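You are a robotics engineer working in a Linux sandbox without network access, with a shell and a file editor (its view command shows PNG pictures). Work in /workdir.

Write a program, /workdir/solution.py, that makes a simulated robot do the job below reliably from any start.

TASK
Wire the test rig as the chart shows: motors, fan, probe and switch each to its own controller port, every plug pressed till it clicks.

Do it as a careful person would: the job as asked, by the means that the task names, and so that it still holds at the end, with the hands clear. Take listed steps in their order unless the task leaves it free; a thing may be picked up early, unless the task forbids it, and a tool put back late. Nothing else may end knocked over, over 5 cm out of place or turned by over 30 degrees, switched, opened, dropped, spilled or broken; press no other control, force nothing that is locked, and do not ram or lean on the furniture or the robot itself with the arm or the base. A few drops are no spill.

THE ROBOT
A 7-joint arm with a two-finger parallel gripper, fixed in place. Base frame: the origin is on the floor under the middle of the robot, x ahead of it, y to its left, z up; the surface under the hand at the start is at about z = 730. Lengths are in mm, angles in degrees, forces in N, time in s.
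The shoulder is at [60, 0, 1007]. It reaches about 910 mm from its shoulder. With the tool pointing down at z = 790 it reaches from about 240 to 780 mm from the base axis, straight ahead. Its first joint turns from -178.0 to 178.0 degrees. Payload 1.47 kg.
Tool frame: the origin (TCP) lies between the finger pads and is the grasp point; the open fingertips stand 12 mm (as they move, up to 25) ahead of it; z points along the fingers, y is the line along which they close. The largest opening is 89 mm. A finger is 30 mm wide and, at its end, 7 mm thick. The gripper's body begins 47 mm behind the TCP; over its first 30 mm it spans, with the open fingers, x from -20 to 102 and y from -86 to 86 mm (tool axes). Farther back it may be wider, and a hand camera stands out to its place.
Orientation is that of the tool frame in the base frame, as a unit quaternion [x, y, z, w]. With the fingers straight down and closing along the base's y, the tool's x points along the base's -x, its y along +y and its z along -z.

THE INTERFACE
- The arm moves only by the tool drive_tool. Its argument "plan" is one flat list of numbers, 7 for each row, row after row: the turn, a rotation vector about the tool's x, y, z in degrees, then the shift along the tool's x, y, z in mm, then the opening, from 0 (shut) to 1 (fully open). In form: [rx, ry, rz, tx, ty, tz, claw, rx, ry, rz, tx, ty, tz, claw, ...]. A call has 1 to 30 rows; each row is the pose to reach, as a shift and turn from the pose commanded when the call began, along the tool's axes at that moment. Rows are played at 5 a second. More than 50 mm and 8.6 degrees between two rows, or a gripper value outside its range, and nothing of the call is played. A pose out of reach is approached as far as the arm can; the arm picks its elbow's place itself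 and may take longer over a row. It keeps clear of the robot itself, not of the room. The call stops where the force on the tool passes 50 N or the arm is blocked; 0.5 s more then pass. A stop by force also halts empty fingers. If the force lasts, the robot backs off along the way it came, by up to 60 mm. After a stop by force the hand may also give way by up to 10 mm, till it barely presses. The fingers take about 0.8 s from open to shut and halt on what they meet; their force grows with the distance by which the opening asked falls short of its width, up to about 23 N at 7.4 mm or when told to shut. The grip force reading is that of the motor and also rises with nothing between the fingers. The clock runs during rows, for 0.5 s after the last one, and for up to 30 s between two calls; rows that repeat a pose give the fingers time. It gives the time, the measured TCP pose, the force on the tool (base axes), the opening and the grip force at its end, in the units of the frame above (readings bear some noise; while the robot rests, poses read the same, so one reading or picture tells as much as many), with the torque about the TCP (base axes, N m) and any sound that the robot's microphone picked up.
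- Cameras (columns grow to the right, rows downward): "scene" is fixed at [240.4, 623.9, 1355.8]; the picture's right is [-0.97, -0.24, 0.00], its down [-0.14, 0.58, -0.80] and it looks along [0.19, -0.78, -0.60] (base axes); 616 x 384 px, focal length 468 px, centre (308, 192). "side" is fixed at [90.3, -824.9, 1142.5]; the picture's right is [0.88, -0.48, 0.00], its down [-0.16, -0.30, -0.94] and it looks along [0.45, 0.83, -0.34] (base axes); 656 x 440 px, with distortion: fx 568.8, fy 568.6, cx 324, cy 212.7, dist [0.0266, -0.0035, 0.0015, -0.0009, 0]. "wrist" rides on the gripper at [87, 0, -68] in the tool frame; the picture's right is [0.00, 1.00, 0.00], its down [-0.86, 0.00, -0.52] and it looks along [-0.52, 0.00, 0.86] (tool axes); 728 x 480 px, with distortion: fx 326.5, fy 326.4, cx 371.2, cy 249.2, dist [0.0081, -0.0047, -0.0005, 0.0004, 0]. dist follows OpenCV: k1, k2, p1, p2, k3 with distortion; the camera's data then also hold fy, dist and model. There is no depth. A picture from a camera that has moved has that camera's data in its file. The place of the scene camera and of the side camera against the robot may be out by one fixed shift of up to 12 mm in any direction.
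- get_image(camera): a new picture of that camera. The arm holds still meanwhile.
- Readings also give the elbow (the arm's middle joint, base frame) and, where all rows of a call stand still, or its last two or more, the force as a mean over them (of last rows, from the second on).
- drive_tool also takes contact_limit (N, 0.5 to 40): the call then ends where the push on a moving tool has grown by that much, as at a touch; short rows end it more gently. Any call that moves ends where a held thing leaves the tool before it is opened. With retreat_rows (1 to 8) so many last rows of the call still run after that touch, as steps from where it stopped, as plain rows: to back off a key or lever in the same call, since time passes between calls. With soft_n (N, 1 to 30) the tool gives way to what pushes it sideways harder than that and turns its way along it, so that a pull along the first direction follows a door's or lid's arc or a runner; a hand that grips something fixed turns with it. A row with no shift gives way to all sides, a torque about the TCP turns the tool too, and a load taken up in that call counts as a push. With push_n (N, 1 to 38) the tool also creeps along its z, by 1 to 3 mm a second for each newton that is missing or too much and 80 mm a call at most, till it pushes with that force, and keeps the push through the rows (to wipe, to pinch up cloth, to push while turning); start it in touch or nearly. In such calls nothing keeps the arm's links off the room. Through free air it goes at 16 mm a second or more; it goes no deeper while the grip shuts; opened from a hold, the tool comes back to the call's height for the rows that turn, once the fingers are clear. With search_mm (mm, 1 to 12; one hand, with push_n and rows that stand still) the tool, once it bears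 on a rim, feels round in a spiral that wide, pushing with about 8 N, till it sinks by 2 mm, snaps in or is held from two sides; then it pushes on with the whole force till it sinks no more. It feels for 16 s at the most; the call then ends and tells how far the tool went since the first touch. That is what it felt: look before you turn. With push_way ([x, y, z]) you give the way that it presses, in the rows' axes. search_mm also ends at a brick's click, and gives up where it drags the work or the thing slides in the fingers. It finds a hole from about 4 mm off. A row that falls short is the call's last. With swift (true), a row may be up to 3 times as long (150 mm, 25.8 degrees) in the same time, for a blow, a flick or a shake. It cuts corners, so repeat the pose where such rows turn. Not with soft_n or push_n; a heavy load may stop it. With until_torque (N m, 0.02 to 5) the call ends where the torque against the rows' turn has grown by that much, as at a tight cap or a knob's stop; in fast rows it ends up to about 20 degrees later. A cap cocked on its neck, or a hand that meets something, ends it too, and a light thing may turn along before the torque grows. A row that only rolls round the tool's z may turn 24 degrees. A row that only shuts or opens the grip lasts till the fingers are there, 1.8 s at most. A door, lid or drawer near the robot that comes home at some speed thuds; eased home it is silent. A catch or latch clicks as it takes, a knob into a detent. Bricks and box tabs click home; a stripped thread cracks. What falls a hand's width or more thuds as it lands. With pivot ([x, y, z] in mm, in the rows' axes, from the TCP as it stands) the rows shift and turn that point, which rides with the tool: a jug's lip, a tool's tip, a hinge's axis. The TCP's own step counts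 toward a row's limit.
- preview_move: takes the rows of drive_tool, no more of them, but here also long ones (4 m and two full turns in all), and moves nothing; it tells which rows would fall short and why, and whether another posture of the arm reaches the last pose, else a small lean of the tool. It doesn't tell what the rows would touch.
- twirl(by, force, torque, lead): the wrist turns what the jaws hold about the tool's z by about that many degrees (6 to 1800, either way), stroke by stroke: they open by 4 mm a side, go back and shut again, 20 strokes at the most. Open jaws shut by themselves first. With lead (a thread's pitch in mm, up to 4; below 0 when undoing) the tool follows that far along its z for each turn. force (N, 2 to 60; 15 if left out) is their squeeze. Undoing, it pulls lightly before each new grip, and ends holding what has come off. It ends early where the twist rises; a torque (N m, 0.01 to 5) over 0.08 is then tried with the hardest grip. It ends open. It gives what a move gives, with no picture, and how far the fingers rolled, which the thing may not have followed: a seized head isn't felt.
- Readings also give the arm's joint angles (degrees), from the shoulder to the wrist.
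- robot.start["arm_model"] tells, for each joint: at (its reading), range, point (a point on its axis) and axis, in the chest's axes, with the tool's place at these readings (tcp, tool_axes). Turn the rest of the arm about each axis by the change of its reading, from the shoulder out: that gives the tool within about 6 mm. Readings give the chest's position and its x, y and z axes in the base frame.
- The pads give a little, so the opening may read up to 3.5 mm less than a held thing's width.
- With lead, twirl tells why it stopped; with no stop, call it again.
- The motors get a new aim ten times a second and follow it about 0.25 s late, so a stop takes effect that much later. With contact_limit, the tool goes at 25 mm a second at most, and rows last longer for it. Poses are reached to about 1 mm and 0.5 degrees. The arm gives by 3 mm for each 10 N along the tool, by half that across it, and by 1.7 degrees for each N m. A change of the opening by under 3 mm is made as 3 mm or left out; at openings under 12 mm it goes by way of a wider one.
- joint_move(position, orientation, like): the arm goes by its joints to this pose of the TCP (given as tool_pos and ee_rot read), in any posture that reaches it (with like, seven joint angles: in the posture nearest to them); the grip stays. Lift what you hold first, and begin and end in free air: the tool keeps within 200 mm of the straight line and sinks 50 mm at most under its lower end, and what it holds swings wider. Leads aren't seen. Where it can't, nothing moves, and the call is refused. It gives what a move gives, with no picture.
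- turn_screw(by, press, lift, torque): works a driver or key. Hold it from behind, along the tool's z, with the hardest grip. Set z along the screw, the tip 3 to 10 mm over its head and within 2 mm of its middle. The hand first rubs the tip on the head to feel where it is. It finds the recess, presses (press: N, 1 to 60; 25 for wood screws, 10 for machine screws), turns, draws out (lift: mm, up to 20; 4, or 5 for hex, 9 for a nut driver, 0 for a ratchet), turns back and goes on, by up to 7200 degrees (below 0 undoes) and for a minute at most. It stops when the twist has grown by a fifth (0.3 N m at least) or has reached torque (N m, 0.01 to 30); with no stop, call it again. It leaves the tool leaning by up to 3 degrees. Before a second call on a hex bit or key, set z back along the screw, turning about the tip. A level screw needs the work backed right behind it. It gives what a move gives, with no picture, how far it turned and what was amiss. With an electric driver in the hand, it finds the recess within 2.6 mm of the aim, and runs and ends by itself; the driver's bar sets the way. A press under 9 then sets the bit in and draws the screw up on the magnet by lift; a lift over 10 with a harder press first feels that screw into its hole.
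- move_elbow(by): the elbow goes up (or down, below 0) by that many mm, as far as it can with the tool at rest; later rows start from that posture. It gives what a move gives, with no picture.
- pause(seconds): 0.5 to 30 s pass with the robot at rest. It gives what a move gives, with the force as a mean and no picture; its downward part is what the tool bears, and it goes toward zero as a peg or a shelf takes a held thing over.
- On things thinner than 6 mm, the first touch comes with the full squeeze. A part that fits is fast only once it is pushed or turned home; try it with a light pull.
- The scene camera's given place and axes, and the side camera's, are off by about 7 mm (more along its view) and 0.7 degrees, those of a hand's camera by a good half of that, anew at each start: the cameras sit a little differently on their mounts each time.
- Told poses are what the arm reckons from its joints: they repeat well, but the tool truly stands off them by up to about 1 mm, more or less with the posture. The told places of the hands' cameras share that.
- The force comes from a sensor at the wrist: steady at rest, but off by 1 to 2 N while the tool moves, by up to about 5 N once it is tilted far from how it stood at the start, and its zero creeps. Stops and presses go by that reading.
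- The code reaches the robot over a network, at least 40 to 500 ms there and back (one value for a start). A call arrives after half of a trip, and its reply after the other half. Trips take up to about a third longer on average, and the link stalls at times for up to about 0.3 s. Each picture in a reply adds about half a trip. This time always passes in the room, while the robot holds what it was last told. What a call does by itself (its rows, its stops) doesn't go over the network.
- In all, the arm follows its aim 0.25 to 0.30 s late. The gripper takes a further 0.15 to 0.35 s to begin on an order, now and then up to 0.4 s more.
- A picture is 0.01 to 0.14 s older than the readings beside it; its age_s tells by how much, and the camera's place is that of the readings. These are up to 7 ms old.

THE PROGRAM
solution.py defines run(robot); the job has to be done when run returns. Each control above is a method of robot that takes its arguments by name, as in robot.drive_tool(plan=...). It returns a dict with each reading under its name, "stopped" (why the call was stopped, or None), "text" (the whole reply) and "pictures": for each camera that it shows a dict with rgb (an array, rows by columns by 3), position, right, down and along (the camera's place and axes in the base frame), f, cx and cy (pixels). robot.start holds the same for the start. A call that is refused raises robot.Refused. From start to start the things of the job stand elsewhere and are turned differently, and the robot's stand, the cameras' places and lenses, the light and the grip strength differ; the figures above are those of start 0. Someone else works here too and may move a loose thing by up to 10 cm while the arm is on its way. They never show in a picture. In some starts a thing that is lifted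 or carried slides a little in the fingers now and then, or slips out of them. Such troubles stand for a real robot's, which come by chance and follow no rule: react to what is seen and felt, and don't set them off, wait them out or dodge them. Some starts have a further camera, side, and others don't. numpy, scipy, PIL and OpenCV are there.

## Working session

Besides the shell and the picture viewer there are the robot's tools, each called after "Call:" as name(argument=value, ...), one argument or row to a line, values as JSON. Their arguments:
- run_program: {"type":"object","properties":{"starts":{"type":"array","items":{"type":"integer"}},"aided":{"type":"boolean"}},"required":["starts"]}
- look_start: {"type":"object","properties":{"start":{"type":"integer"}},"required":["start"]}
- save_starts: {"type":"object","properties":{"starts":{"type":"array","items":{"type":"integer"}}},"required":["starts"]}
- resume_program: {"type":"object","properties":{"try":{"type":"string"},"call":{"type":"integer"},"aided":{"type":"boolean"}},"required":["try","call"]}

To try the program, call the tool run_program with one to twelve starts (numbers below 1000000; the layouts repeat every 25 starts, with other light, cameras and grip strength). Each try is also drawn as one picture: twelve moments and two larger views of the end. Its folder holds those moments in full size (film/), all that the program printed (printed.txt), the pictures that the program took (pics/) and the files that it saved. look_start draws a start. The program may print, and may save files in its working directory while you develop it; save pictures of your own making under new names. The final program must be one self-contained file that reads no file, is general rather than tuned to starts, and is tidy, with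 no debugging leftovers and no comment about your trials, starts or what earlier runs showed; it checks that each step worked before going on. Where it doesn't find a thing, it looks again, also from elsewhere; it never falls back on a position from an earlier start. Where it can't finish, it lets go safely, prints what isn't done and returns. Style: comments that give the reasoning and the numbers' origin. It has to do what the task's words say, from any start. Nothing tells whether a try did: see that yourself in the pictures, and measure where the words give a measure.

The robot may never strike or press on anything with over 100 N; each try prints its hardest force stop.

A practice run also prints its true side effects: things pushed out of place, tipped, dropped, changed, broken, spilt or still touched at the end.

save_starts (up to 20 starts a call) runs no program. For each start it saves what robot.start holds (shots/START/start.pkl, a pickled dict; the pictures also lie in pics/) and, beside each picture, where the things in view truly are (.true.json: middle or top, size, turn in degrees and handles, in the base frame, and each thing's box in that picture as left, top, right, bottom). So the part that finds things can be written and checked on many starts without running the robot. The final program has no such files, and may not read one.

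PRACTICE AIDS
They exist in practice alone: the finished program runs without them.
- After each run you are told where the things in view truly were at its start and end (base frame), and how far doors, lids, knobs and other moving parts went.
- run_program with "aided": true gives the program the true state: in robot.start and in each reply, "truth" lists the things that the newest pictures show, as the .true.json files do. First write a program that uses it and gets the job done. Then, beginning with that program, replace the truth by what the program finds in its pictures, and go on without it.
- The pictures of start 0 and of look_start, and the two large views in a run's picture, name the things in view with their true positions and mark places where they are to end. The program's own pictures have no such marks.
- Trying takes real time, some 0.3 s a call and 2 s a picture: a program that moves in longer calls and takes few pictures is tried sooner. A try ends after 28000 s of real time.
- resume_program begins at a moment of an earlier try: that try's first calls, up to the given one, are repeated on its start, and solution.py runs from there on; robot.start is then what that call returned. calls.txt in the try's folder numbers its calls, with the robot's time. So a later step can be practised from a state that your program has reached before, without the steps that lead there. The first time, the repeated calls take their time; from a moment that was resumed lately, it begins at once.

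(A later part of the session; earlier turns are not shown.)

```bash
cd /workdir && ls && cat ev.py && wc -l src/*.py && cat src/p7_job.py
```

```text
build.py
ctx.sh
e1.py
e10.py
e11.py
e2.py
e3.py
e4.py
e5.py
e6.py
e7.py
e8.py
e9.py
ed.py
ev.py
kin.py
lg.sh
lib0.py
pics
runs
shots
solution.py
src
src_v1
src_v2
start0
tmp
x.py
import sys,re
run,s=sys.argv[1:3]; lo,hi=(map(int,sys.argv[3:5]) if len(sys.argv)>3 else (0,9999))
t=pic=0
for l in open(f'runs/{int(run):03d}_start{s}/log.txt'):
    l=l.rstrip()
    m=re.match(r'   t(\d+) ',l)
    if m:
        t=int(m[1])
        if "pop" in l and lo<=t<=hi: print(t,'POP')
        continue
    if l.startswith('PIC'): pic=int(l[4:]); continue
    if not lo<=t<=hi: continue
    l=re.sub(r'<(\w\w\w)\w* \[.*?\] (.*?)>',r'\1 \2',l); l=re.sub(r'(\d)\.\d* ',r'\1 ',l) if l.startswith(('LAY','PICK','DRAW')) else l
    l=re.sub(r'\.\d*\]',']',l); l=re.sub(r' +',' ',l).replace('[ ','[')
    if re.match(r' ?(WIRE|LAY|PICK|SEATED|TROUBLE|DRAW|HOOKED|WIPE|SEEN|pinched|pulled|insertion False)',l): print(t,'p%d'%pic,l[:120].replace('TROUBLE','!!').replace(' plug','').replace('the ',''))
   12 src/dev.py
   83 src/p1_base.py
  161 src/p2_arm.py
  261 src/p3_rig.py
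  309 src/p4_plug.py
  176 src/p5_room.py
   89 src/p6_insert.py
  555 src/p7_job.py
 1646 total


# ---------------------------------------------------------------- the job

NEUTRAL = vec(0, -20, 0, 125, 0, 55, 0)     # hand high over the bench's front, every joint free

# Rig-frame target, distance, yaw and lean of the views that calibrate the camera:
# two far apart for its turn, three from around for its shift.
CALIBRATION = [((60, 190, 5), 340, 0, 28), ((60, -190, 5), 340, 0, 28), ((40, 0, 25), 270, -80, 5),
               ((40, 0, 25), 270, 80, 5), ((40, 0, 25), 270, 160, -10)]

# Rig-frame target, distance and lean of the views that cover the leads' reach.
OVERVIEW = [((-20, -20, 5), 400, 19), ((100, -230, 5), 390, 32), ((100, 200, 5), 390, 32),
            ((-135, 140, 5), 320, 12), ((-135, -180, 5), 320, 12)]

# For a plug that those do not show: nearer views, row by row.
SEARCH = [((x, y, 5), 330 if x > -100 and abs(y) < 250 else 270, 19)
          for x, way in ((-190, 1), (-60, -1), (90, 1)) for y in (-300, -130, 40, 210)[::way]]


# Along the row of ports, so that one side of each port is still free. The probe and
# the fan come before the ports in front of them, over which the camera has to hang.
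ORDER = ["height probe", "end switch", "cooling fan", "extruder motor", "gantry motor", "bed motor"]
ATTEMPTS = 10       # steps and tries for one plug
TAUT = 393.0        # from a socket to the middle of the lead's other plug; 400 pulls with 1 N


def holding(arm):
    """Whether the shut fingers have something between them; a cable reads 2 to 3 mm."""
    return arm.claw == 0 and arm.opening > 1


class Job:
    def __init__(self, robot):
        self.arm = Arm(robot)
        self.kinematics = self.arm.kinematics
        self.rig, self.mount, self.gain = None, np.zeros(6), np.ones(3)
        self.filled = []        # sockets whose plug has clicked
        self.plugs, self.black, self.room = [], None, None
        self.stale = True       # whether those three need a new look
        self.rest = []          # black plugs that are not of the lead in hand
        self.spots = []         # where the plug in hand has been laid so far
        self.pops = 0           # pulled-out plugs that have been looked for

    # ------------------------------------------------------------ moving and looking

    def sweep_gap(self, a, b):
        """Least margin of the hand, the elbow and the robot's own foot on the way
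        between two postures, unless that at an end is as small."""
        gaps = []
        for t in np.linspace(0, 1, 12):
            p, R, points, _ = self.kinematics.forward(a + (b - a) * t)
            over = headroom(self.rig, p, R) if self.rig else p[2] - BENCH_Z - 180
            gaps.append(min(over, points[3, 2] - BENCH_Z - 200, np.hypot(*p[:2]) - 200))
        return min(gaps) - min(gaps[0], gaps[-1], 0)

    def routes(self, goal):
        """Ways to a posture, the simplest first."""
        def raised(q, by):
            p, R = self.kinematics.forward(q)[:2]
            higher = self.kinematics.inverse(p + by * UP, R, q)
            return q if higher is None else higher

        yield [goal]
        for by in (120, 220):
            a, b = raised(self.arm.q, by), raised(goal, by)
            # With the upper arm upright, the elbow changes sides without the hand dipping.
            upright = (a + b) / 2 * vec(1, 0, 1, 0, 1, 0, 1) + vec(0, -10, 0, 120, 0, 60, 0)
            for vias in ([b], [a], [upright], [NEUTRAL], [a, b], [NEUTRAL, b], [a, NEUTRAL], [a, upright, b], [a, NEUTRAL, b]):
                yield vias + [goal]

    def travel(self, goal):
        """The empty hand to a posture, high enough over everything."""
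        best = (-np.inf, None)
        for route in self.routes(goal):
            gap = min(self.sweep_gap(a, b) for a, b in zip([self.arm.q] + route, route))
            if gap > best[0]:
                best = (gap, route)
            if gap > -8:
                break
        log("travel", len(best[1]), round(best[0]))  #dev
        for q in best[1]:
            self.arm.swing(q)

    def view(self):
        return View(self.arm.picture(), self.mount, self.gain)

    def look(self, target, distance, yaw=0, lean=19):
        """A view of the target, with another lean if need be; None if out of reach."""
        for change in (0, -12, 12, -24):
            chain = self.kinematics.postures([view_pose(target, distance, yaw, lean + change)], self.arm.q)[0]
            if chain:
                self.travel(chain[0])
                return self.view()
        return None

    def survey(self):
        """Find the rig, and calibrate the hand camera on it."""
        self.arm.grip(0)
        for x, y, distance in ((560, 0, 400), (480, 120, 430), (480, -120, 430), (660, 0, 400)):
            view = self.look(vec(x, y, BENCH_Z), distance)
            rig = view and find_rig(view)
            if rig is None:
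                continue
            rig, _, error = calibrate([view], rig)
            if error < 0.7:
                views = [self.look(rig.world(target), distance, rig.yaw + yaw, lean)
                         for target, distance, yaw, lean in CALIBRATION]
                rig, mount, error = calibrate([view] + [v for v in views if v], rig)
                log("rig", rig.origin, rig.yaw, mount, error)  #dev
                if error < 0.7:
                    self.rig, self.mount, self.gain = rig, mount, white_balance(view, rig)
                    return
        raise Trouble("the rig was not found")

    def overview(self, misses=0):
        """Find the loose plugs. Each time that one was missed, look harder and from other places."""
        rig = self.rig
        self.arm.grip(0)
        aside = 45 * heading(137 * misses) * (misses > 1)
        views = [self.look(rig.world(target) + aside, distance, rig.yaw, lean)
                 for target, distance, lean in (SEARCH if misses else OVERVIEW)]
        views = [view for view in views if view]
        if self.arm.sounds.count("pop") > self.pops:
            # A black cable can pass for a mouth in one view, but not in two.
            self.filled = [socket for socket in self.filled if sum(mouth_shows(view, rig, socket) for view in views) < 2]
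        self.pops = self.arm.sounds.count("pop")
        xs, ys = rig.plan_axes()
        level = BENCH_Z + BODY_HEIGHT + 30 * (misses % 3 == 2)
        self.plugs = find_plugs(views, rig, self.filled, xs[:-110], ys, level, everywhere=misses > 0)
        self.black, self.room = bench_maps(views, rig)
        self.stale = False
        log("SEEN", misses, "".join(sorted(plug.colour[2] for plug in self.plugs)), len(self.filled))  #dev
        for plug in self.plugs: log("  plug", plug, self.rig.local(plug.middle), plug.views)  #dev

    def inspect(self, plug):
        """The plug as three near views show it; the hand keeps above the cables."""
        self.arm.grip(0)
        yaw, distance = bearing(plug.p) / 2, 250 if self.rig.support(plug.middle) == BENCH_Z else 320
        views = [self.look(plug.middle + plug_axes(yaw) @ aside, distance, yaw) for aside in ((-45, 55, 0), (-45, -55, 0), (35, 0, 0))]
        xs, ys = (c + np.arange(-130, 130.0) for c in plug.p[:2])
        near = find_plugs([view for view in views if view], self.rig, self.filled, xs, ys, plug.p[2] + BODY_HEIGHT / 2)
        near = [found for found in near if not is_among(found, self.others(plug))]
        self.plugs = self.others(plug) + near
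        found = min((found for found in near if found.colour == plug.colour),
                    key=lambda found: np.linalg.norm(found.middle - plug.middle), default=None)
        if found is None:
            raise Trouble(f"the {plug.colour} plug does not show from near")
        log("  INSPECT", found, self.rig.local(found.middle), found.views, "moved", found.middle - plug.middle)  #dev
        return found

    def approach(self, plug, posture, pose, height):
        """Come down to so high over the plug's grasp pose, and return how it lies now:
        someone may have moved it, and the hand may push its cable on the way."""
        arm = self.arm
        arm.grip(GRASP_OPENING)
        self.travel(posture)
        found = refind_plug(self.view(), plug)
        if found is None:
            raise Trouble(f"the {plug.colour} plug is no longer where it was")
        p, R = pose(found)
        if not arm.move(p + 60 * UP, R, step=20, contact_limit=8) or not arm.move(p + height * UP, R, step=5, contact_limit=8):
            raise Awkward(f"something is in the hand's way over the {plug.colour} plug")
        return refind_plug(self.view(), found) or found

    def others(self, plug):
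        return [other for other in self.plugs if not is_among(other, [plug])]

    def boxes(self, plug):
        return obstacles(self.rig, self.filled, self.others(plug))

    # ------------------------------------------------------------ planning

    def carries(self, pick, grip, socket):
        """For each way in which the gripped plug can enter the socket: the camera's
        side, and the poses from over the pick to the seat."""
        for facing in grip.facings():
            seat = grip.seat_pose(self.rig, socket, facing)
            if clearance(self.rig, *seat, obstacles(self.rig, self.filled), grip.width) > -1:
                # To a port the way is free; to a device it leads over the arched leads.
                top = seat[0][2] + 75 if is_port(socket) else BENCH_Z + 240
                yield facing, [*carry_poses(pick, seat, top), seat]

    def route(self, plug, socket):
        """The posture over the plug from which it can be picked as it lies and brought
        to the socket, or None."""
        grip = Grip(heel_range(socket)[1], plug.on_side)
        pick = pick_pose(self.rig, plug, grip.behind)
        flat = -9 < plug.dip < 20 and lift_of(self.rig, plug) < 5.5 and self.rig.support(plug.middle) <= BENCH_Z + PLATE_TOP
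        if not flat or clearance(self.rig, *pick, self.boxes(plug)) < 0:
            return None
        options = [self.kinematics.postures([(pick[0] + 110 * UP, pick[1]), pick, *poses], self.arm.q, key=1)
                   for _, poses in self.carries(pick, grip, socket)]
        chain = min(options, key=lambda option: option[1], default=[None])[0]
        return chain and chain[0]

    def free_spots(self, plug, socket, anchor):
        """Places on bare bench from which the plug can be picked, with its cable trailing
        straight back: to the anchor, if its other end is plugged in."""
        rig, options = self.rig, []
        behind = rig.world(anchor) if anchor else plug.point(-200, 0, 0)
        empty = [port[1] for _, port, _ in WIRING.values() if port not in self.filled]
        for x, y in np.mgrid[-230:-69:20, -350:276:25].reshape(2, -1).T:
            p = rig.world((x, y, BODY_HEIGHT / 2))
            reach, way = np.hypot(*(p - behind)[:2]), np.linalg.norm(p - plug.p)
            if way < 30 or not ((250 < reach < 345) if anchor else (200 < reach < 450)):
                continue
            # A place that has been tried is not tried again soon.
            cost = sum(max(0, 3 - np.linalg.norm(p - tried) / 30) for tried in self.spots)
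            if anchor:
                # The cable keeps the bend that it gets at the port, so it should not lean over empty ones.
                cost += abs(reach - 315) / 40 + way / 500 + any((port - anchor[1]) * (y - anchor[1]) > 0 for port in empty)
            else:
                cost += way / 150
            for bend in range(-45, 46, 15):
                spot = Plug(plug.colour, p, plug_axes(bearing(p - behind) + bend))
                room = min(on_plan(self.room, rig, np.array([spot.point(-5, 0, 0), spot.point(-22, 0, 0)])))
                # The wrist bends most for a plug that heads toward the robot.
                strain = 1.5 * np.cos(np.radians(spot.yaw - bearing(p))) ** 2
                options.append((cost + abs(bend) / 25 + max(0, 28 - room) / 4 + strain, spot))
        options.sort(key=lambda option: option[0])
        return (spot for _, spot in options[:120] if self.route(spot, socket) is not None)

    def pinches(self, plug, scatter):
        """The best pinch that leaves the hand room, for the camera at the nose and at the cable."""
        boxes = self.boxes(plug)
        options = pinches(self.rig, plug, boxes, scatter)[:150]
        ways = (options, map(Pinch.flipped, options))
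        return [pinch for way in ways for pinch in islice(
            (pinch for pinch in way if clearance(self.rig, pinch.p, pinch.R, boxes, pinch.opening, 1) > -0.5), 1)]

    def lay_poses(self, plug, pinch, spot, anchor):
        """From over the pinch out to the front of the rig, on to over the spot, as far
        out as the lead reaches, and down."""
        x, y, _ = self.rig.local(pinch.p)
        high = max(pinch.p[2] + 25, BENCH_Z + (120 if x > -70 else 80))
        out, end = self.rig.world((min(x, -100), y, 0)), spot.middle + pinch.along * spot.axes[:, 0]
        yaw = bearing(pinch.R[:, 0])
        about = wrap(spot.yaw + 180 * (abs(wrap(yaw - plug.yaw)) > 90) - yaw)
        far = end
        if anchor:
            behind = self.rig.world(anchor)
            far = behind + (TAUT + pinch.along) * heading(bearing(end - behind))
        stations = [(out + (end - out) * k / 3, high, (k + 1) / 4) for k in range(4)]
        stations += [(far, BENCH_Z + 80, 1), (end, BENCH_Z + TIPS, 1)]
        return ([(vec(*pinch.p[:2], z), pinch.R) for z in (pinch.p[2] + 110, pinch.p[2], high)]
                + [(vec(*p[:2], z), hand_axes(plug_axes(yaw + about * turned), 0)) for p, z, turned in stations])

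    # ------------------------------------------------------------ laying a plug out

    def lay_plan(self, plug, options, socket, anchor):
        """The best spot that one of these pinches can bring the plug to: the spot, the
        pinch and its postures."""
< truncated lines 308-321 >
...as snagged")
        if abs(arm.q - posture).max() > 40 or np.linalg.norm(arm.p - pose[0]) > 10:
            arm.swing(posture)

    def lay_out(self, plug, socket, anchor, scatter):
        """Take the plug from above, lay it where it can be picked, and return about how it lies."""
        arm = self.arm
        options = self.pinches(plug, scatter)
        if not options:
            return self.draw_off(plug)
        spot, planned, chain = self.lay_plan(plug, options, socket, anchor)
        log("LAY", plug, self.rig.local(plug.middle), "along", planned.along, "op", planned.opening, "->", round(spot.yaw), self.rig.local(spot.middle))  #dev

        def pinch_at(found):
            if np.linalg.norm(found.p - plug.p) < 1.5:
                return planned
            for pinch in self.pinches(found, scatter):
                if pinch.R[:, 0] @ planned.R[:, 0] > 0:
                    return pinch
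            raise Awkward(f"the {plug.colour} plug has moved out of the fingers' way")

        self.plugs = self.others(plug)
        found = self.approach(plug, chain[0], lambda found: (pinch_at(found).p, pinch_at(found).R), 35)
        pinch = pinch_at(found)
        arm.grip(pinch.opening)
        arm.move(pinch.p + 18 * UP, pinch.R, step=6, contact_limit=6, hold=1)
        arm.move(pinch.p - UP, pinch.R, step=2, contact_limit=3)
        arm.grip(0)
        log("  pinched along", pinch.along, "op", pinch.opening, "high %.1f" % (arm.p - pinch.p)[2], "width", arm.opening)  #dev
        if not holding(arm) or arm.opening > 19:
            raise Awkward(f"the fingers missed the {plug.colour} plug")
        *way, far, place = self.lay_poses(found, pinch, spot, anchor)[2:]
        for pose, posture in zip(way, chain[2:]):
            self.lead(pose, posture)
        if anchor:
            # The leads keep their bends and spring back into them, unless pulled straight.
            arm.move(*far, step=3, contact_limit=2.5)
            log("  pulled", round(np.hypot(*(arm.p - self.rig.world(anchor))[:2]) - pinch.along), arm.force)  #dev
        if not holding(arm):
            raise Trouble(f"the {plug.colour} plug slipped from the fingers")
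        arm.move(place[0] + 25 * UP, place[1], step=12, contact_limit=6)
        arm.move(place[0] + UP, place[1], step=3, contact_limit=3)
        arm.grip(GRASP_OPENING)
        arm.shift(110 * UP, step=20)
        return spot

    def draw_off(self, plug):
        """No finger fits between the plug and a wall: the shut fingers press on it and draw it away."""
        arm, boxes = self.arm, self.boxes(plug)
        top = plug.middle + (BODY_WIDTH if plug.on_side else BODY_HEIGHT) / 2 * UP
        for side, flip, offset in product((90, -90), (0, 180), (11, 15)):
            away, R = heading(plug.yaw + side), hand_axes(plug_axes(plug.yaw + side + flip), 0)
            p = top + offset * away + TIPS * UP
            if all(clearance(self.rig, p + way * away, R, boxes, 0, 1.5) > 0 for way in (0, 12, 25)):
                chain = self.kinematics.postures([(p + 110 * UP, R), (p, R)], arm.q)[0]
                if chain:
                    log("DRAW", plug, self.rig.local(plug.middle), side, offset)  #dev
                    arm.grip(0)
                    self.travel(chain[0])
                    if arm.move(p + 12 * UP, R, step=15, contact_limit=6):
                        arm.move(p - 4 * UP, R, step=2, contact_limit=3)
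                        arm.shift(25 * away, step=3, push_n=4)
                    self.rise(p[2] + 110)
                    self.plugs = self.others(plug)
                    return plug.moved(20 * away)
        raise Trouble(f"the fingers cannot get at the {plug.colour} plug")

    # ------------------------------------------------------------ plugging in

    def pick(self, plug, socket, posture):
        """Grip the plug so that it can go into the socket."""
        arm, (least, best, most) = self.arm, heel_range(socket)
        plug = self.approach(plug, posture, lambda found: pick_pose(self.rig, found, best), 18)
        p, R = pick_pose(self.rig, plug, best)
        high = lift_of(self.rig, plug) if lift_of(self.rig, plug) > 1.5 and abs(plug.dip) > 6 else 0
        for _ in range(5):
            if arm.p[2] > p[2] + 8:
                arm.move(p + 6 * UP, R, step=5, contact_limit=6)
            arm.move(p - 4 * UP, R, step=1.5, contact_limit=3)
            ground = arm.p[2]
            if ground > p[2] + 1.5:
                raise Awkward(f"something lies under the fingers beside the {plug.colour} plug")
            arm.shift((HEEL_GAP + high) * UP)
            arm.grip(0)
            # A plug that its cable tilts is gripped higher and then bedded flat on the ground.
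            free = arm.force[2]
            for _ in range(4):
                if high and arm.p[2] > ground + HEEL_GAP and arm.force[2] < free + 6:
                    arm.shift(-1.5 * UP, hold=1)
            on_side = arm.opening < (BODY_WIDTH + BODY_HEIGHT) / 2
            grip = Grip(best, on_side, max(HEEL_GAP, arm.p[2] - ground) if high else HEEL_GAP)
            log("  grip early %.1f high %.1f gap %.1f open %.1f" % (ground - p[2], high, grip.gap, arm.opening))  #dev
            if abs(arm.opening - grip.width) < 0.8:
                grip = grip.measured(self.view(), 12)
                if grip is None:
                    raise Awkward(f"the {plug.colour} plug does not show between the fingers")
                if least < grip.behind < most:
                    return grip
                p = vec(*arm.p[:2], p[2]) + (grip.behind - best) * heading(plug.yaw)
            elif BODY_HEIGHT < arm.opening < 18.5 and high < 4:
                high = max(3, high + 1)     # the pads have caught it by two edges
            else:
                raise Awkward(f"the fingers did not shut on the {plug.colour} plug's sides")
            arm.grip(BODY_WIDTH + 10)
            arm.move(p + 2 * UP, R, step=4, hold=1)
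        raise Awkward(f"got no good grip on the {plug.colour} plug")

    def insert(self, grip, socket, facing):
        """Hover over the socket and take the seat's place from one picture of it and
        the plug, so that the arm's and the camera's errors cancel. True if the plug clicked."""
        arm = self.arm
        p, R = grip.seat_pose(self.rig, socket, facing)
        arm.move(p + 45 * UP, R, step=12, contact_limit=8)
        arm.move(p + (NOSE_LENGTH + 7) * UP, R, step=5, contact_limit=8)
        view = self.view()
        grip = grip.measured(view, 6) or grip
        if arm.p[2] > p[2] + NOSE_LENGTH + 15 or grip.behind < heel_range(socket)[0] - 1.5:
            return False        # the way is blocked, or the plug has slid back between the fingers
        p, R = grip.seat_pose(self.rig, socket, facing)
        return Insertion(arm, p + rig_offset(view, self.rig), R).run()

    def plug_in(self, plug, socket, posture):
        arm = self.arm
        grip = self.pick(plug, socket, posture)
        pick = (arm.p, arm.R)
        ways = [(facing, self.kinematics.follow(poses, arm.q)) for facing, poses in self.carries(pick, grip, socket)]
        ways = [way for way in ways if way[1]]
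        if not ways:
            raise Awkward(f"the {plug.colour} plug cannot reach its socket in this grip")
        facing, chain = min(ways, key=lambda way: max(map(self.kinematics.strain, way[1])) + abs(way[1][-1] - arm.q).max() / 200)
        arm.shift(45 * UP, step=12)
        for posture in chain[1:-1]:
            arm.swing(posture)
        if arm.opening < 8:
            raise Trouble(f"the {plug.colour} plug slipped from the fingers")
        if not self.insert(grip, socket, facing):
            self.rise(self.kinematics.forward(chain[-2])[0][2])
            if arm.opening > 8:
                for posture in chain[-2::-1]:
                    arm.swing(posture)
                arm.move(pick[0] + UP, pick[1], step=5, contact_limit=4)
            raise Awkward(f"the {plug.colour} plug did not go in")
        log("SEATED", socket, facing)  #dev
        self.filled.append(socket)
        self.stale = True
        arm.grip(grip.width + 10)
        self.rise(BENCH_Z + 250)

    def rise(self, height):
        """Up out of the cables, gently: a plug pulls out at 10 N. Where the hand has
        hooked one, it slips out from under it, first away from the camera's side."""
        arm = self.arm
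        away = bearing(-arm.R[:, 0])
        for k in range(8):
            if arm.p[2] > height - 5 or arm.move(vec(*arm.p[:2], height), step=10, contact_limit=5):
                return
            log("HOOKED", arm.p, arm.force)  #dev
            arm.shift(-5 * UP)
            arm.shift(30 * heading(away + (0, 90, -90, -90, 90, 180, 180, 0)[k]), step=10, contact_limit=5)

    def let_go(self):
        """Set down whatever the fingers hold, and get clear."""
        arm = self.arm
        if holding(arm):
            gap = clearance(self.rig, arm.p, arm.R, obstacles(self.rig, self.filled), arm.opening)
            if gap > 8:
                arm.shift((4 - gap) * UP, step=10, contact_limit=3)
        if arm.claw == 0:
            arm.grip(arm.opening + 9)
        self.rise(BENCH_Z + (250 if self.rig.local(arm.p)[0] > -60 else 130))

    # ------------------------------------------------------------ lead by lead

    def connect(self, socket, choose, anchor):
        """Put one of the plugs that choose offers into the socket. anchor is the socket
        that holds the lead's other end, or None."""
        plug, failed, misses, self.spots = None, [], 0, []

        def failures(plug):
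            return sum(np.linalg.norm(plug.p - p) < 15 for p in failed)

        for _ in range(ATTEMPTS):
            if self.arm.time > 2300: break  #dev
            try:
                if plug is None:
                    if self.stale:
                        self.overview(misses)
                    plug = min(choose(misses), key=lambda plug: (failures(plug), self.route(plug, socket) is None), default=None)
                    if plug is None:
                        raise Trouble("a plug was not seen")
                plug = self.inspect(plug)
                posture = None if failures(plug) else self.route(plug, socket)
                if posture is not None:
                    log("PICK", plug, self.rig.local(plug.middle), socket)  #dev
                    return self.plug_in(plug, socket, posture)
                plug = self.lay_out(plug, socket, anchor, 0.7 * max(0, failures(plug) - 1) + 0.3 * (failures(plug) > 0))
            except Trouble as trouble:
                log("TROUBLE", trouble)  #dev
                failed += [plug.p] if plug else []
                # An awkward plug is still about where it was; after anything else, look afresh.
                if not isinstance(trouble, Awkward) or failures(plug) > 3:
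                    misses += plug is None or failures(plug) > 1
                    plug, self.stale = None, True
                self.let_go()
        raise Trouble("a plug could not be brought home")

    def loose(self, colour):
        return [plug for plug in self.plugs if plug.colour == colour]

    def ends_in(self, name):
        return sum(socket in self.filled for socket in WIRING[name][1:])

    def black_leads(self):
        """The pairs of loose black plugs that share a cable, and the plugs left over."""
        pairs, odd = [], self.loose("black")
        for partner in (lambda plug: other_end(plug, odd, self.black, self.rig), lambda plug: twin_of(plug, odd)):
            for plug in list(odd):
                other = plug in odd and partner(plug)
                if other:
                    pairs.append([plug, other])
                    odd = [left for left in odd if left not in (plug, other)]
        return pairs, odd

    def on_rig(self, plugs):
        return any(self.rig.support(plug.middle) > BENCH_Z for plug in plugs)

    def wire(self, name):
        colour, port, socket = WIRING[name]
        # Leads of this colour, besides this one, that lie loose.
        alike = sum(WIRING[other][0] == colour and not self.ends_in(other) for other in WIRING if other != name)

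        def first_end(misses):
            plugs = self.loose(colour)
            if alike:
                pairs, odd = self.black_leads()
                pairs += [odd] if odd and len(pairs) == alike else []
                # The leads in front go before the coiled ones beside the rig, which need the room.
                plugs = min(pairs, default=[], key=lambda pair: (
                    not self.on_rig(pair), self.rig.local(pair[0].p)[0] > -80, self.rig.local(pair[0].p)[1]))
            self.rest = [plug for plug in self.loose(colour) if plug not in plugs]
            # The end farther from the port goes first, so the other one is dragged least.
            return sorted(plugs, key=lambda plug: -np.linalg.norm(plug.p - self.rig.world(port)))

        def second_end(misses):
            """The plugs of the other black leads are those that have not moved, or that pair up."""
            plugs = [plug for plug in self.loose(colour) if not (alike and is_among(plug, self.rest))]
            if len(self.loose(colour)) - len(plugs) < 2 * alike:
                pairs, odd = self.black_leads()
                plugs = [plug for plug in plugs if plug in odd and (len(pairs) == alike or misses)]
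            return plugs

        if not self.ends_in(name):
            self.connect(port, first_end, None)
        anchor, free = (port, socket) if port in self.filled else (socket, port)
        self.connect(free, second_end, anchor)

    def work(self):
        """Wire lead after lead, and give each that fails a second turn."""
        turns = dict.fromkeys(ORDER, 0)
        while True:
            if self.stale:
                self.overview(misses=int(self.arm.sounds.count("pop") > self.pops))
            # With two black leads half wired, their loose ends could not be told apart.
            begun = [WIRING[name][0] for name in ORDER if self.ends_in(name) == 1]
            due = [name for name in ORDER if turns[name] < 2 and self.ends_in(name) == (WIRING[name][0] in begun)]
            if not due:
                return
            # A lead that has been dragged onto the rig is in the others' way.
            name = min(due, key=lambda name: (turns[name], -self.ends_in(name), not self.on_rig(self.loose(WIRING[name][0]))))
            turns[name] += 1
            log("WIRE", name, round(self.arm.time))  #dev
            try:
                self.wire(name)
            except Trouble as trouble:
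                print(f"{name}: {trouble}.")


def run(robot):
    job = Job(robot)
    try:
        job.survey()
        job.work()
        job.travel(NEUTRAL)
    except Trouble as trouble:
        print(f"Stopped: {trouble}.")
    for name in ORDER:
        if job.ends_in(name) < 2:
            print(f"Not wired: {name}.")
    print(len(job.filled), "".join(s[0] for s in job.arm.sounds), "loose", len(job.plugs))  #dev
```

```bash
cd /workdir && sed -i "s/l.startswith('PIC')/l.startswith('PIC ')/" ev.py && sed -n 300,325p src/p7_job.py && cat src/p5_room.py src/p2_arm.py
```

```text
            self.lead(pose, posture)
        if anchor:
            # The leads keep their bends and spring back into them, unless pulled straight.
            arm.move(*far, step=3, contact_limit=2.5)
            log("  pulled", round(np.hypot(*(arm.p - self.rig.world(anchor))[:2]) - pinch.along), arm.force)  #dev
        if not holding(arm):
            raise Trouble(f"the {plug.colour} plug slipped from the fingers")
        arm.move(place[0] + 25 * UP, place[1], step=12, contact_limit=6)
        arm.move(place[0] + UP, place[1], step=3, contact_limit=3)
        arm.grip(GRASP_OPENING)
        arm.shift(110 * UP, step=20)
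        return spot

    def draw_off(self, plug):
        """No finger fits between the plug and a wall: the shut fingers press on it and draw it away."""
        arm, boxes = self.arm, self.boxes(plug)
        top = plug.middle + (BODY_WIDTH if plug.on_side else BODY_HEIGHT) / 2 * UP
        for side, flip, offset in product((90, -90), (0, 180), (11, 15)):
            away, R = heading(plug.yaw + side), hand_axes(plug_axes(plug.yaw + side + flip), 0)
            p = top + offset * away + TIPS * UP
            if all(clearance(self.rig, p + way * away, R, boxes, 0, 1.5) > 0 for way in (0, 12, 25)):
                chain = self.kinematics.postures([(p + 110 * UP, R), (p, R)], arm.q)[0]
                if chain:
                    log("DRAW", plug, self.rig.local(plug.middle), side, offset)  #dev
                    arm.grip(0)
                    self.travel(chain[0])


# ---------------------------------------------------------------- room for the hand

def block(xs, ys, zs, spacing=12):
    """Points through a box, at most so far apart."""
    spans = [np.linspace(a, b, int(np.ceil((b - a) / spacing)) + 1) for a, b in (xs, ys, zs)]
    return np.stack(np.meshgrid(*spans), -1).reshape(-1, 3)


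# The hand without its fingers, measured in the room cameras' pictures.
HAND = np.vstack([
    block((-20, 20), (-65, 65), (-93, -47)),        # linkage and body
    block((-59, -36), (-18, 18), (-135, -93)),      # box under the hand
    block((78, 113), (-14, 14), (-90, -64)),        # camera
    block((-42, 42), (-42, 42), (-260, -136))])     # wrist
TIPS = 25.0     # the nearly shut fingers end so far ahead of the TCP
FINGER = block((-15, 15), (0, 7), (-47, TIPS))
GRASP_OPENING = 30.0        # leaves 8 mm beside a plug


def obstacles(rig, standing=(), lying=()):
    """Boxes in the rig's frame: x from, x to, y from, y to, top. standing are the
    sockets that hold a plug, lying are loose plugs."""
    boxes = [(-50, 180, -172, 172, PLATE_TOP), (-33, 19, -100, 100, CONTROLLER_TOP), (104, 180, -162, 162, 32),
             (-20, 6, -118, 118, 19),                                    # the controller's ears
             (-400, 400, 345, 900, 45), (-400, 400, -900, -470, 45)]     # other people's things
    boxes += [(104, 165, sy - 21, sy + 21, 54) for _, _, (_, sy, sz) in WIRING.values() if sz > 54]     # motors
    boxes += [(sx - 5, sx + 5, sy - 7, sy + 7, sz + 22) for sx, sy, sz in standing]
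    return boxes + [(x - 8, x + 8, y - 8, y + 8, z + 5) for x, y, z in (rig.local(plug.point(-5, 0, 0)) for plug in lying)]


def height_over(rig, points, boxes, margin=3):
    """How high the points are over what is under them or within the margin beside them."""
    x, y, z = np.moveaxis(rig.local(points), -1, 0)
    floor = np.zeros(x.shape)
    for x0, x1, y0, y1, top in boxes:
        floor = np.maximum(floor, top * ((x > x0 - margin) & (x < x1 + margin) & (y > y0 - margin) & (y < y1 + margin)))
    return z - floor


def clearance(rig, p, R, boxes, opening=GRASP_OPENING, margin=3):
    """Least gap between the hand and the things under it, or the chart."""
    finger = FINGER + vec(0, opening / 2, 0)
    points = p + np.vstack([HAND, finger, finger * vec(1, -1, 1)]) @ R.T
    x, y, z = rig.local(points).T
    # The chart leans back from a foot 200 mm behind the ports; askew, its ends come nearer.
    chart = 200 - 0.2 * np.minimum(abs(y), 280) + 0.35 * z - x
    return min(height_over(rig, points, boxes, margin).min(), np.where((abs(y) < 290) & (z < 330), chart, np.inf).min())


def headroom(rig, p, R):
    """Margin for quick moves: 50 mm from anything solid. The leads arch up to 220 mm
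    over the rig, but they yield, so that counts less."""
    x, y, z = rig.local(p + np.vstack([HAND[::3], FINGER]) @ R.T).T
    return min((z - 220 * ((x > -50) & (abs(y) < 200))).min() / 3, clearance(rig, p, R, obstacles(rig)) - 50)


def view_pose(target, distance, yaw, lean):
    """Tool pose that shows the target in the middle of the part of the picture which
    the fingers leave free. With lean 19 the camera is right above it."""
    R = hand_axes(plug_axes(yaw), lean)
    return target - R @ (CAMERA + distance * vec(-np.sin(np.radians(19)), 0, np.cos(np.radians(19)))), R


# A plug lies flat but goes in nose down, so one grip has to serve both. The hand
# leans 62 degrees when it picks, which lets the box under it clear the rig's plate,
# and then stands 28 degrees from upright, which keeps the camera off the rig.
LEAN = 62.0
HEEL = vec(-15, 0, TIPS)    # the finger's corner that is lowest at the pick
HEEL_GAP = 0.6              # between that corner and the bench as the fingers shut
GRIP_AXES = hand_axes(np.eye(3), LEAN).T        # a held plug's nose, side and top in the tool's frame


def is_port(socket):
    return socket[0] == 0


def heel_range(socket):
    """How far behind a plug's shoulder the heels may be: least, best, most. The fingers'
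    other corner is 14 mm further ahead and must stay off the controller, whose rims stand
    2 mm high; the devices' sockets stand free. The body ends 16 mm behind the shoulder."""
    return (12.6, 13.5, 14.6) if is_port(socket) else (9.3, 11.5, 14.0)


class Grip:
    """How a plug sits in the fingers: the heels are so far behind its shoulder, and by gap
    over the face that it lay on."""

    def __init__(self, behind, on_side, gap=HEEL_GAP):
        self.behind, self.on_side, self.gap = behind, on_side, gap
        self.width, self.height = (BODY_HEIGHT, BODY_WIDTH) if on_side else (BODY_WIDTH, BODY_HEIGHT)
        self.shoulder = HEEL + GRIP_AXES @ vec(behind, 0, self.height / 2 - gap)

    def measured(self, view, reach):
        """The grip that the view shows, within reach mm of this one; None if no plug shows."""
        p, R = view.picture["tcp"], view.picture["tool"]
        nose, side, top = (R @ GRIP_AXES).T
        shift = band_place(view, p + R @ self.shoulder + top * self.height / 2, nose, side, reach)
        return None if shift is None else Grip(self.behind + shift, self.on_side, self.gap)

    def facings(self):
        """Where the camera may be from the socket, in degrees from the rig's x: the mouths
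        are long in y, and toward the chart there is no room."""
        return (90, -90) if self.on_side else (180,)

    def seat_pose(self, rig, socket, facing):
        R = plug_axes(rig.yaw + facing, 90) @ GRIP_AXES.T
        return rig.world(socket) - R @ self.shoulder, R


def pick_pose(rig, plug, behind):
    """The fingers' heels just off the ground, so far behind the plug's shoulder."""
    R = hand_axes(plug_axes(plug.yaw), LEAN)
    heel = plug.p - behind * heading(plug.yaw)
    return vec(heel[0], heel[1], rig.support(plug.middle) + HEEL_GAP) - R @ HEEL, R


def lift_of(rig, plug):
    """How far its cable holds the part that the fingers take off the ground."""
    return plug.point(-12, 0, 0)[2] - rig.support(plug.middle) - (BODY_WIDTH if plug.on_side else BODY_HEIGHT) / 2


class Pinch:
    """A grip from above, so far along a plug from its middle: on its body where there
    is room beside that, else on its nose or on the cable behind it."""

    def __init__(self, p, R, opening, along):
        self.p, self.R, self.opening, self.along = p, R, opening, along

    def flipped(self):
        return Pinch(self.p, self.R @ turn([0, 0, 180]), self.opening, self.along)


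def pinches(rig, plug, boxes, scatter):
    """The pinches that fit around a plug, best first. scatter stirs up their order."""
    stations = np.arange(-50, 15.0, 2)
    on_cable, on_body = np.maximum(0, -14 - stations), abs(stations) <= BODY_LENGTH / 2
    across = (BODY_WIDTH * abs(plug.axes[2, 2]) + BODY_HEIGHT * abs(plug.axes[2, 1])) / 2
    # Behind its thick end the cable may bend away or sag, down to the ground.
    half = np.select([on_body, stations > 0], [max(across, 5), 6], 2.5 + 0.22 * on_cable)
    line = plug.middle + np.outer(stations, plug.axes[:, 0])
    line[:, 2] = np.maximum(line[:, 2] - 0.3 * on_cable, rig.support(line) + 1.75)
    along, aside = np.mgrid[-36:19:3, -6:7:2].reshape(2, -1)
    by_body = abs(along) <= 15
    noise, options = np.random.default_rng(int(100 * scatter)), []
    for tilt, skew, opening in product({0, np.clip(plug.dip, -20, 40) * (abs(plug.dip) > 8)}, (0, -20, 20), (30, 24, 18, 13)):
        R = hand_axes(plug_axes(plug.yaw + skew, tilt), 0)
        tips = plug.middle + np.outer(along, plug.axes[:, 0]) + np.outer(aside, R[:, 1])
        # On the body the tips stay 4 mm off the ground, so that other cables pass under them.
        tips[:, 2] = np.where(by_body, np.maximum(tips[:, 2] - 6, rig.support(plug.middle) + 3.8), tips[:, 2] - 14)
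        swept = tips[:, None] + block((-15, 15), (-opening / 2 - 7, opening / 2 + 7), (0, 0), 6) @ R.T
        tight, roomy = (np.minimum(height_over(rig, swept, boxes, margin).min(1), 0) for margin in (1.5, 4))
        tips[:, 2] -= tight
        x, y, z = np.moveaxis((line - tips[:, None]) @ R, -1, 0)
        gap = np.where(abs(x) < 17, opening / 2 - abs(y) - half, np.inf).min(1)
        # How deep the best held 6 mm of the lead lie between the pads.
        bite = np.sort(np.where(abs(x) < 14, 3 * on_body - z, -np.inf), 1)[:, -3]
        merit = (np.minimum(bite, 4) + np.minimum(gap, 5) + 3 * by_body + 2 * (roomy > tight - 1)
                 - 0.06 * abs(along) - 0.05 * abs(skew) - 0.08 * abs(tilt - plug.dip) - 0.1 * abs(aside))
        merit += scatter * noise.normal(size=len(merit))
        options += [(merit[k], Pinch(tips[k] - TIPS * R[:, 2], R, opening, along[k]))
                    for k in np.flatnonzero((bite > 1.2) & (gap > 1))]
    return [pinch for _, pinch in sorted(options, key=lambda option: -option[0])]


def carry_poses(pick, seat, top):
    """From over the pick to over the seat at the height top: nose down, then about. The
    plug draws near before it rises far, since its lead may be fast at the other end."""
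    start, yaw = pick[0] + 45 * UP, bearing(pick[1][:, 2])
    about = wrap(bearing(seat[1][:, 0]) - yaw)
    turns = max(2, int(np.ceil(abs(about) / 50)))
    steps = [(0, 0, 0, 0), (0.12, 0.25, 45, 0), (0.28, 0.5, 90, 0)]
    steps += [(0.28 + 0.72 * k / turns, min(1, 0.5 + k / turns), 90, about * k / turns) for k in range(1, turns + 1)]
    return [(vec(*(start + (seat[0] - start) * along)[:2], start[2] + (top - start[2]) * up),
             hand_axes(plug_axes(yaw + turned, dip), LEAN)) for along, up, dip, turned in steps]


# ---------------------------------------------------------------- the arm

class Trouble(Exception):
    """A step did not work; the job tries again from a fresh look."""


class Awkward(Trouble):
    """A plug cannot be gripped as it lies."""


class Kinematics:
    """The arm's joints. Postures are chosen here, because a chain of straight
    moves would wind the wrist up against its limits."""

    def __init__(self, start):
        model = start["arm_model"]
        chest, axes = vec(*start["chest position"]), np.array(start["chest axes"], float)
        self.zero = np.array(model["at"], float)
        self.points = model["point"] @ axes + chest
        self.axes = np.array([unit(a) for a in model["axis"] @ axes])
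        self.tcp = model["tcp"] @ axes + chest
        self.R = Rotation.from_matrix((model["tool_axes"] @ axes).T).as_matrix()
        self.low, self.high = np.array(model["range"], float).T + [[4], [-4]]
        # Elbow and wrist stay bent one way and short of folding onto themselves.
        self.low[[3, 5]], self.high[[3, 5]] = (8, 10), (163, 140)

    def forward(self, q):
        """TCP, tool axes, and a point and the direction of each joint's axis."""
        R, shift = np.eye(3), np.zeros(3)
        points, axes = np.zeros((7, 3)), np.zeros((7, 3))
        for i, angle in enumerate(q - self.zero):
            points[i], axes[i] = R @ self.points[i] + shift, R @ self.axes[i]
            R = R @ turn(angle * self.axes[i])
            shift = points[i] - R @ self.points[i]
        return R @ self.tcp + shift, R @ self.R, points, axes

    def off_centre(self, q):
        return (2 * q - self.low - self.high) / (self.high - self.low)

    def inverse(self, p, R, q, rounds=30):
        """Posture near q for a pose, or None. Spare freedom shuns the limits."""
        for k in range(rounds):
            tcp, now, points, axes = self.forward(q)
            error = np.r_[(p - tcp) / 300, cv2.Rodrigues(R @ now.T)[0].ravel()]
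            J = np.r_[np.cross(axes, tcp - points).T / 300, axes.T]
            pull = -0.3 * self.off_centre(q) ** 5 * (k < rounds - 6)
            free = np.ones(7)
            for _ in range(2):
                Jf = J * free
                inverse = Jf.T @ np.linalg.inv(Jf @ Jf.T + 1e-4 * np.eye(6))
                step = inverse @ error + pull * free - inverse @ (Jf @ pull)
                free = free * ~(((q <= self.low) & (step < 0)) | ((q >= self.high) & (step > 0)))
            q = np.clip(q + np.degrees(step * min(1, 0.4 / (abs(step).max() + 1e-9))), self.low, self.high)
        return q if np.linalg.norm(error) < 0.003 else None

    def strain(self, q):
        """Small for a posture with room in every joint and the elbow high and in line."""
        elbow = self.forward(q)[2][3]
        # The robot refuses joint moves that end with the elbow far back on the left.
        back = max(0, -25 - q[1]) / 15 * (q[2] > 10)
        return (self.off_centre(q) ** 6).sum() + (q[2] / 150) ** 2 + max(0, BENCH_Z + 300 - elbow[2]) / 50 + back

    def follow(self, poses, q):
        """The unbroken chain of postures that leads on from q through the poses, or None."""
        chain = [q]
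        for pose in poses:
            q = self.inverse(*pose, chain[-1], 20)
            if q is None or abs(q - chain[-1]).max() > 75:
                return None
            chain.append(q)
        return chain[1:]

    def postures(self, poses, now, key=0):
        """The least strained chain of postures through the poses, solved outward
        from the one numbered key, and its cost; None and infinity if there is none."""
        az = bearing(poses[key][0])
        seeds = [now, vec(az, 0, 0, 120, 0, 60, 0)]
        for s in (1, -1):
            seeds += [vec(az, 20, 0, 120, -s * 90, 70, s * 150),
                      vec(az + s * 50, 50, -s * 50, 120, -s * 30, 60, s * 140),
                      vec(az - s * 40, 50, s * 50, 100, -s * 50, 120, s * 160)]
        best, tried = (None, np.inf), []
        for seed in seeds:
            q = self.inverse(*poses[key], seed, 36)
            if q is None or any(abs(q - other).max() < 12 for other in tried):
                continue
            tried.append(q)
            after = self.follow(poses[key + 1:], q)
            before = None if after is None else self.follow(poses[:key][::-1], q)
            if before is not None:
                chain = before[::-1] + [q] + after
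                cost = max(map(self.strain, chain)) + abs(chain[0] - now).max() / 600
                if cost < min(best[1], 4.5):
                    best = (chain, cost)
        return best


class Arm:
    """Moves in base coordinates, and the newest readings."""

    def __init__(self, robot):
        self.robot = robot
        self.kinematics = Kinematics(robot.start)
        self.sounds = []
        self.note(robot.start)
        self.claw = min(1.0, self.opening / FULL_OPENING)

    def note(self, reply):
        self.p = vec(*reply["tool_pos"])
        self.R = Rotation.from_quat(reply["ee_rot"]).as_matrix()
        self.q = vec(*reply["joint angles"])
        self.force = vec(*reply["contact_force"])
        self.opening = reply["opening"]
        self.stopped = reply.get("stopped")
        self.touched = "force" in (self.stopped or "")
        self.time = reply["time"]  #dev
        self.sounds += re.findall(r"snap|pop", str(reply.get("heard")))
        log("   t%.0f" % reply["time"], self.p, "F", self.force, "op", self.opening, "q", self.q.round().astype(int), reply.get("heard") or "", (self.stopped or "")[:50])  #dev

    def shift(self, by, turned=(0, 0, 0), step=30.0, hold=0, **options):
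        """Straight move in rows of at most step mm and 7 degrees. False if stopped."""
        whole = np.r_[self.R.T @ turned, self.R.T @ by]
        rows = max(1, int(np.ceil(max(np.linalg.norm(by) / step, np.linalg.norm(turned) / 7))))
        rows = min(rows, 30 - hold)
        plan = [[*(whole * min(k + 1, rows) / rows), self.claw] for k in range(rows + hold)]
        self.note(self.robot.drive_tool(plan=np.ravel(plan).tolist(), **options))
        return not self.stopped

    def move(self, p, R=None, **options):
        """Measured from where the tool is, so each move also takes out the last one's error."""
        return self.shift(p - self.p, turn_of((self.R if R is None else R) @ self.R.T), **options)

    def grip(self, opening):
        if opening / FULL_OPENING != self.claw:
            self.claw = opening / FULL_OPENING
            self.shift(np.zeros(3), hold=3)

    def swing(self, q):
        """By the joints to the posture q. If that is refused, the tool follows
        the same way in straight pieces, which ends near that posture too."""
        p, R = self.kinematics.forward(q)[:2]
        try:
            self.note(self.robot.joint_move(position=p.tolist(), like=q.tolist(),
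                                            orientation=Rotation.from_matrix(R).as_quat().tolist()))
        except self.robot.Refused:
            log("refused", q)  #dev
            start, pieces = self.q, int(abs(q - self.q).max() / 35) + 1
            for k in range(1, pieces + 1):
                self.move(*self.kinematics.forward(start + (q - start) * k / pieces)[:2], step=20)
                if self.stopped:
                    break
        if self.stopped:
            raise Trouble("the arm met something on its way")

    def picture(self):
        reply = self.robot.get_image(camera="wrist")
        shot = {**reply["pictures"]["wrist"], "tcp": self.p, "tool": self.R, "opening": self.opening}
        keep(shot, reply)  #dev
        return shot
```

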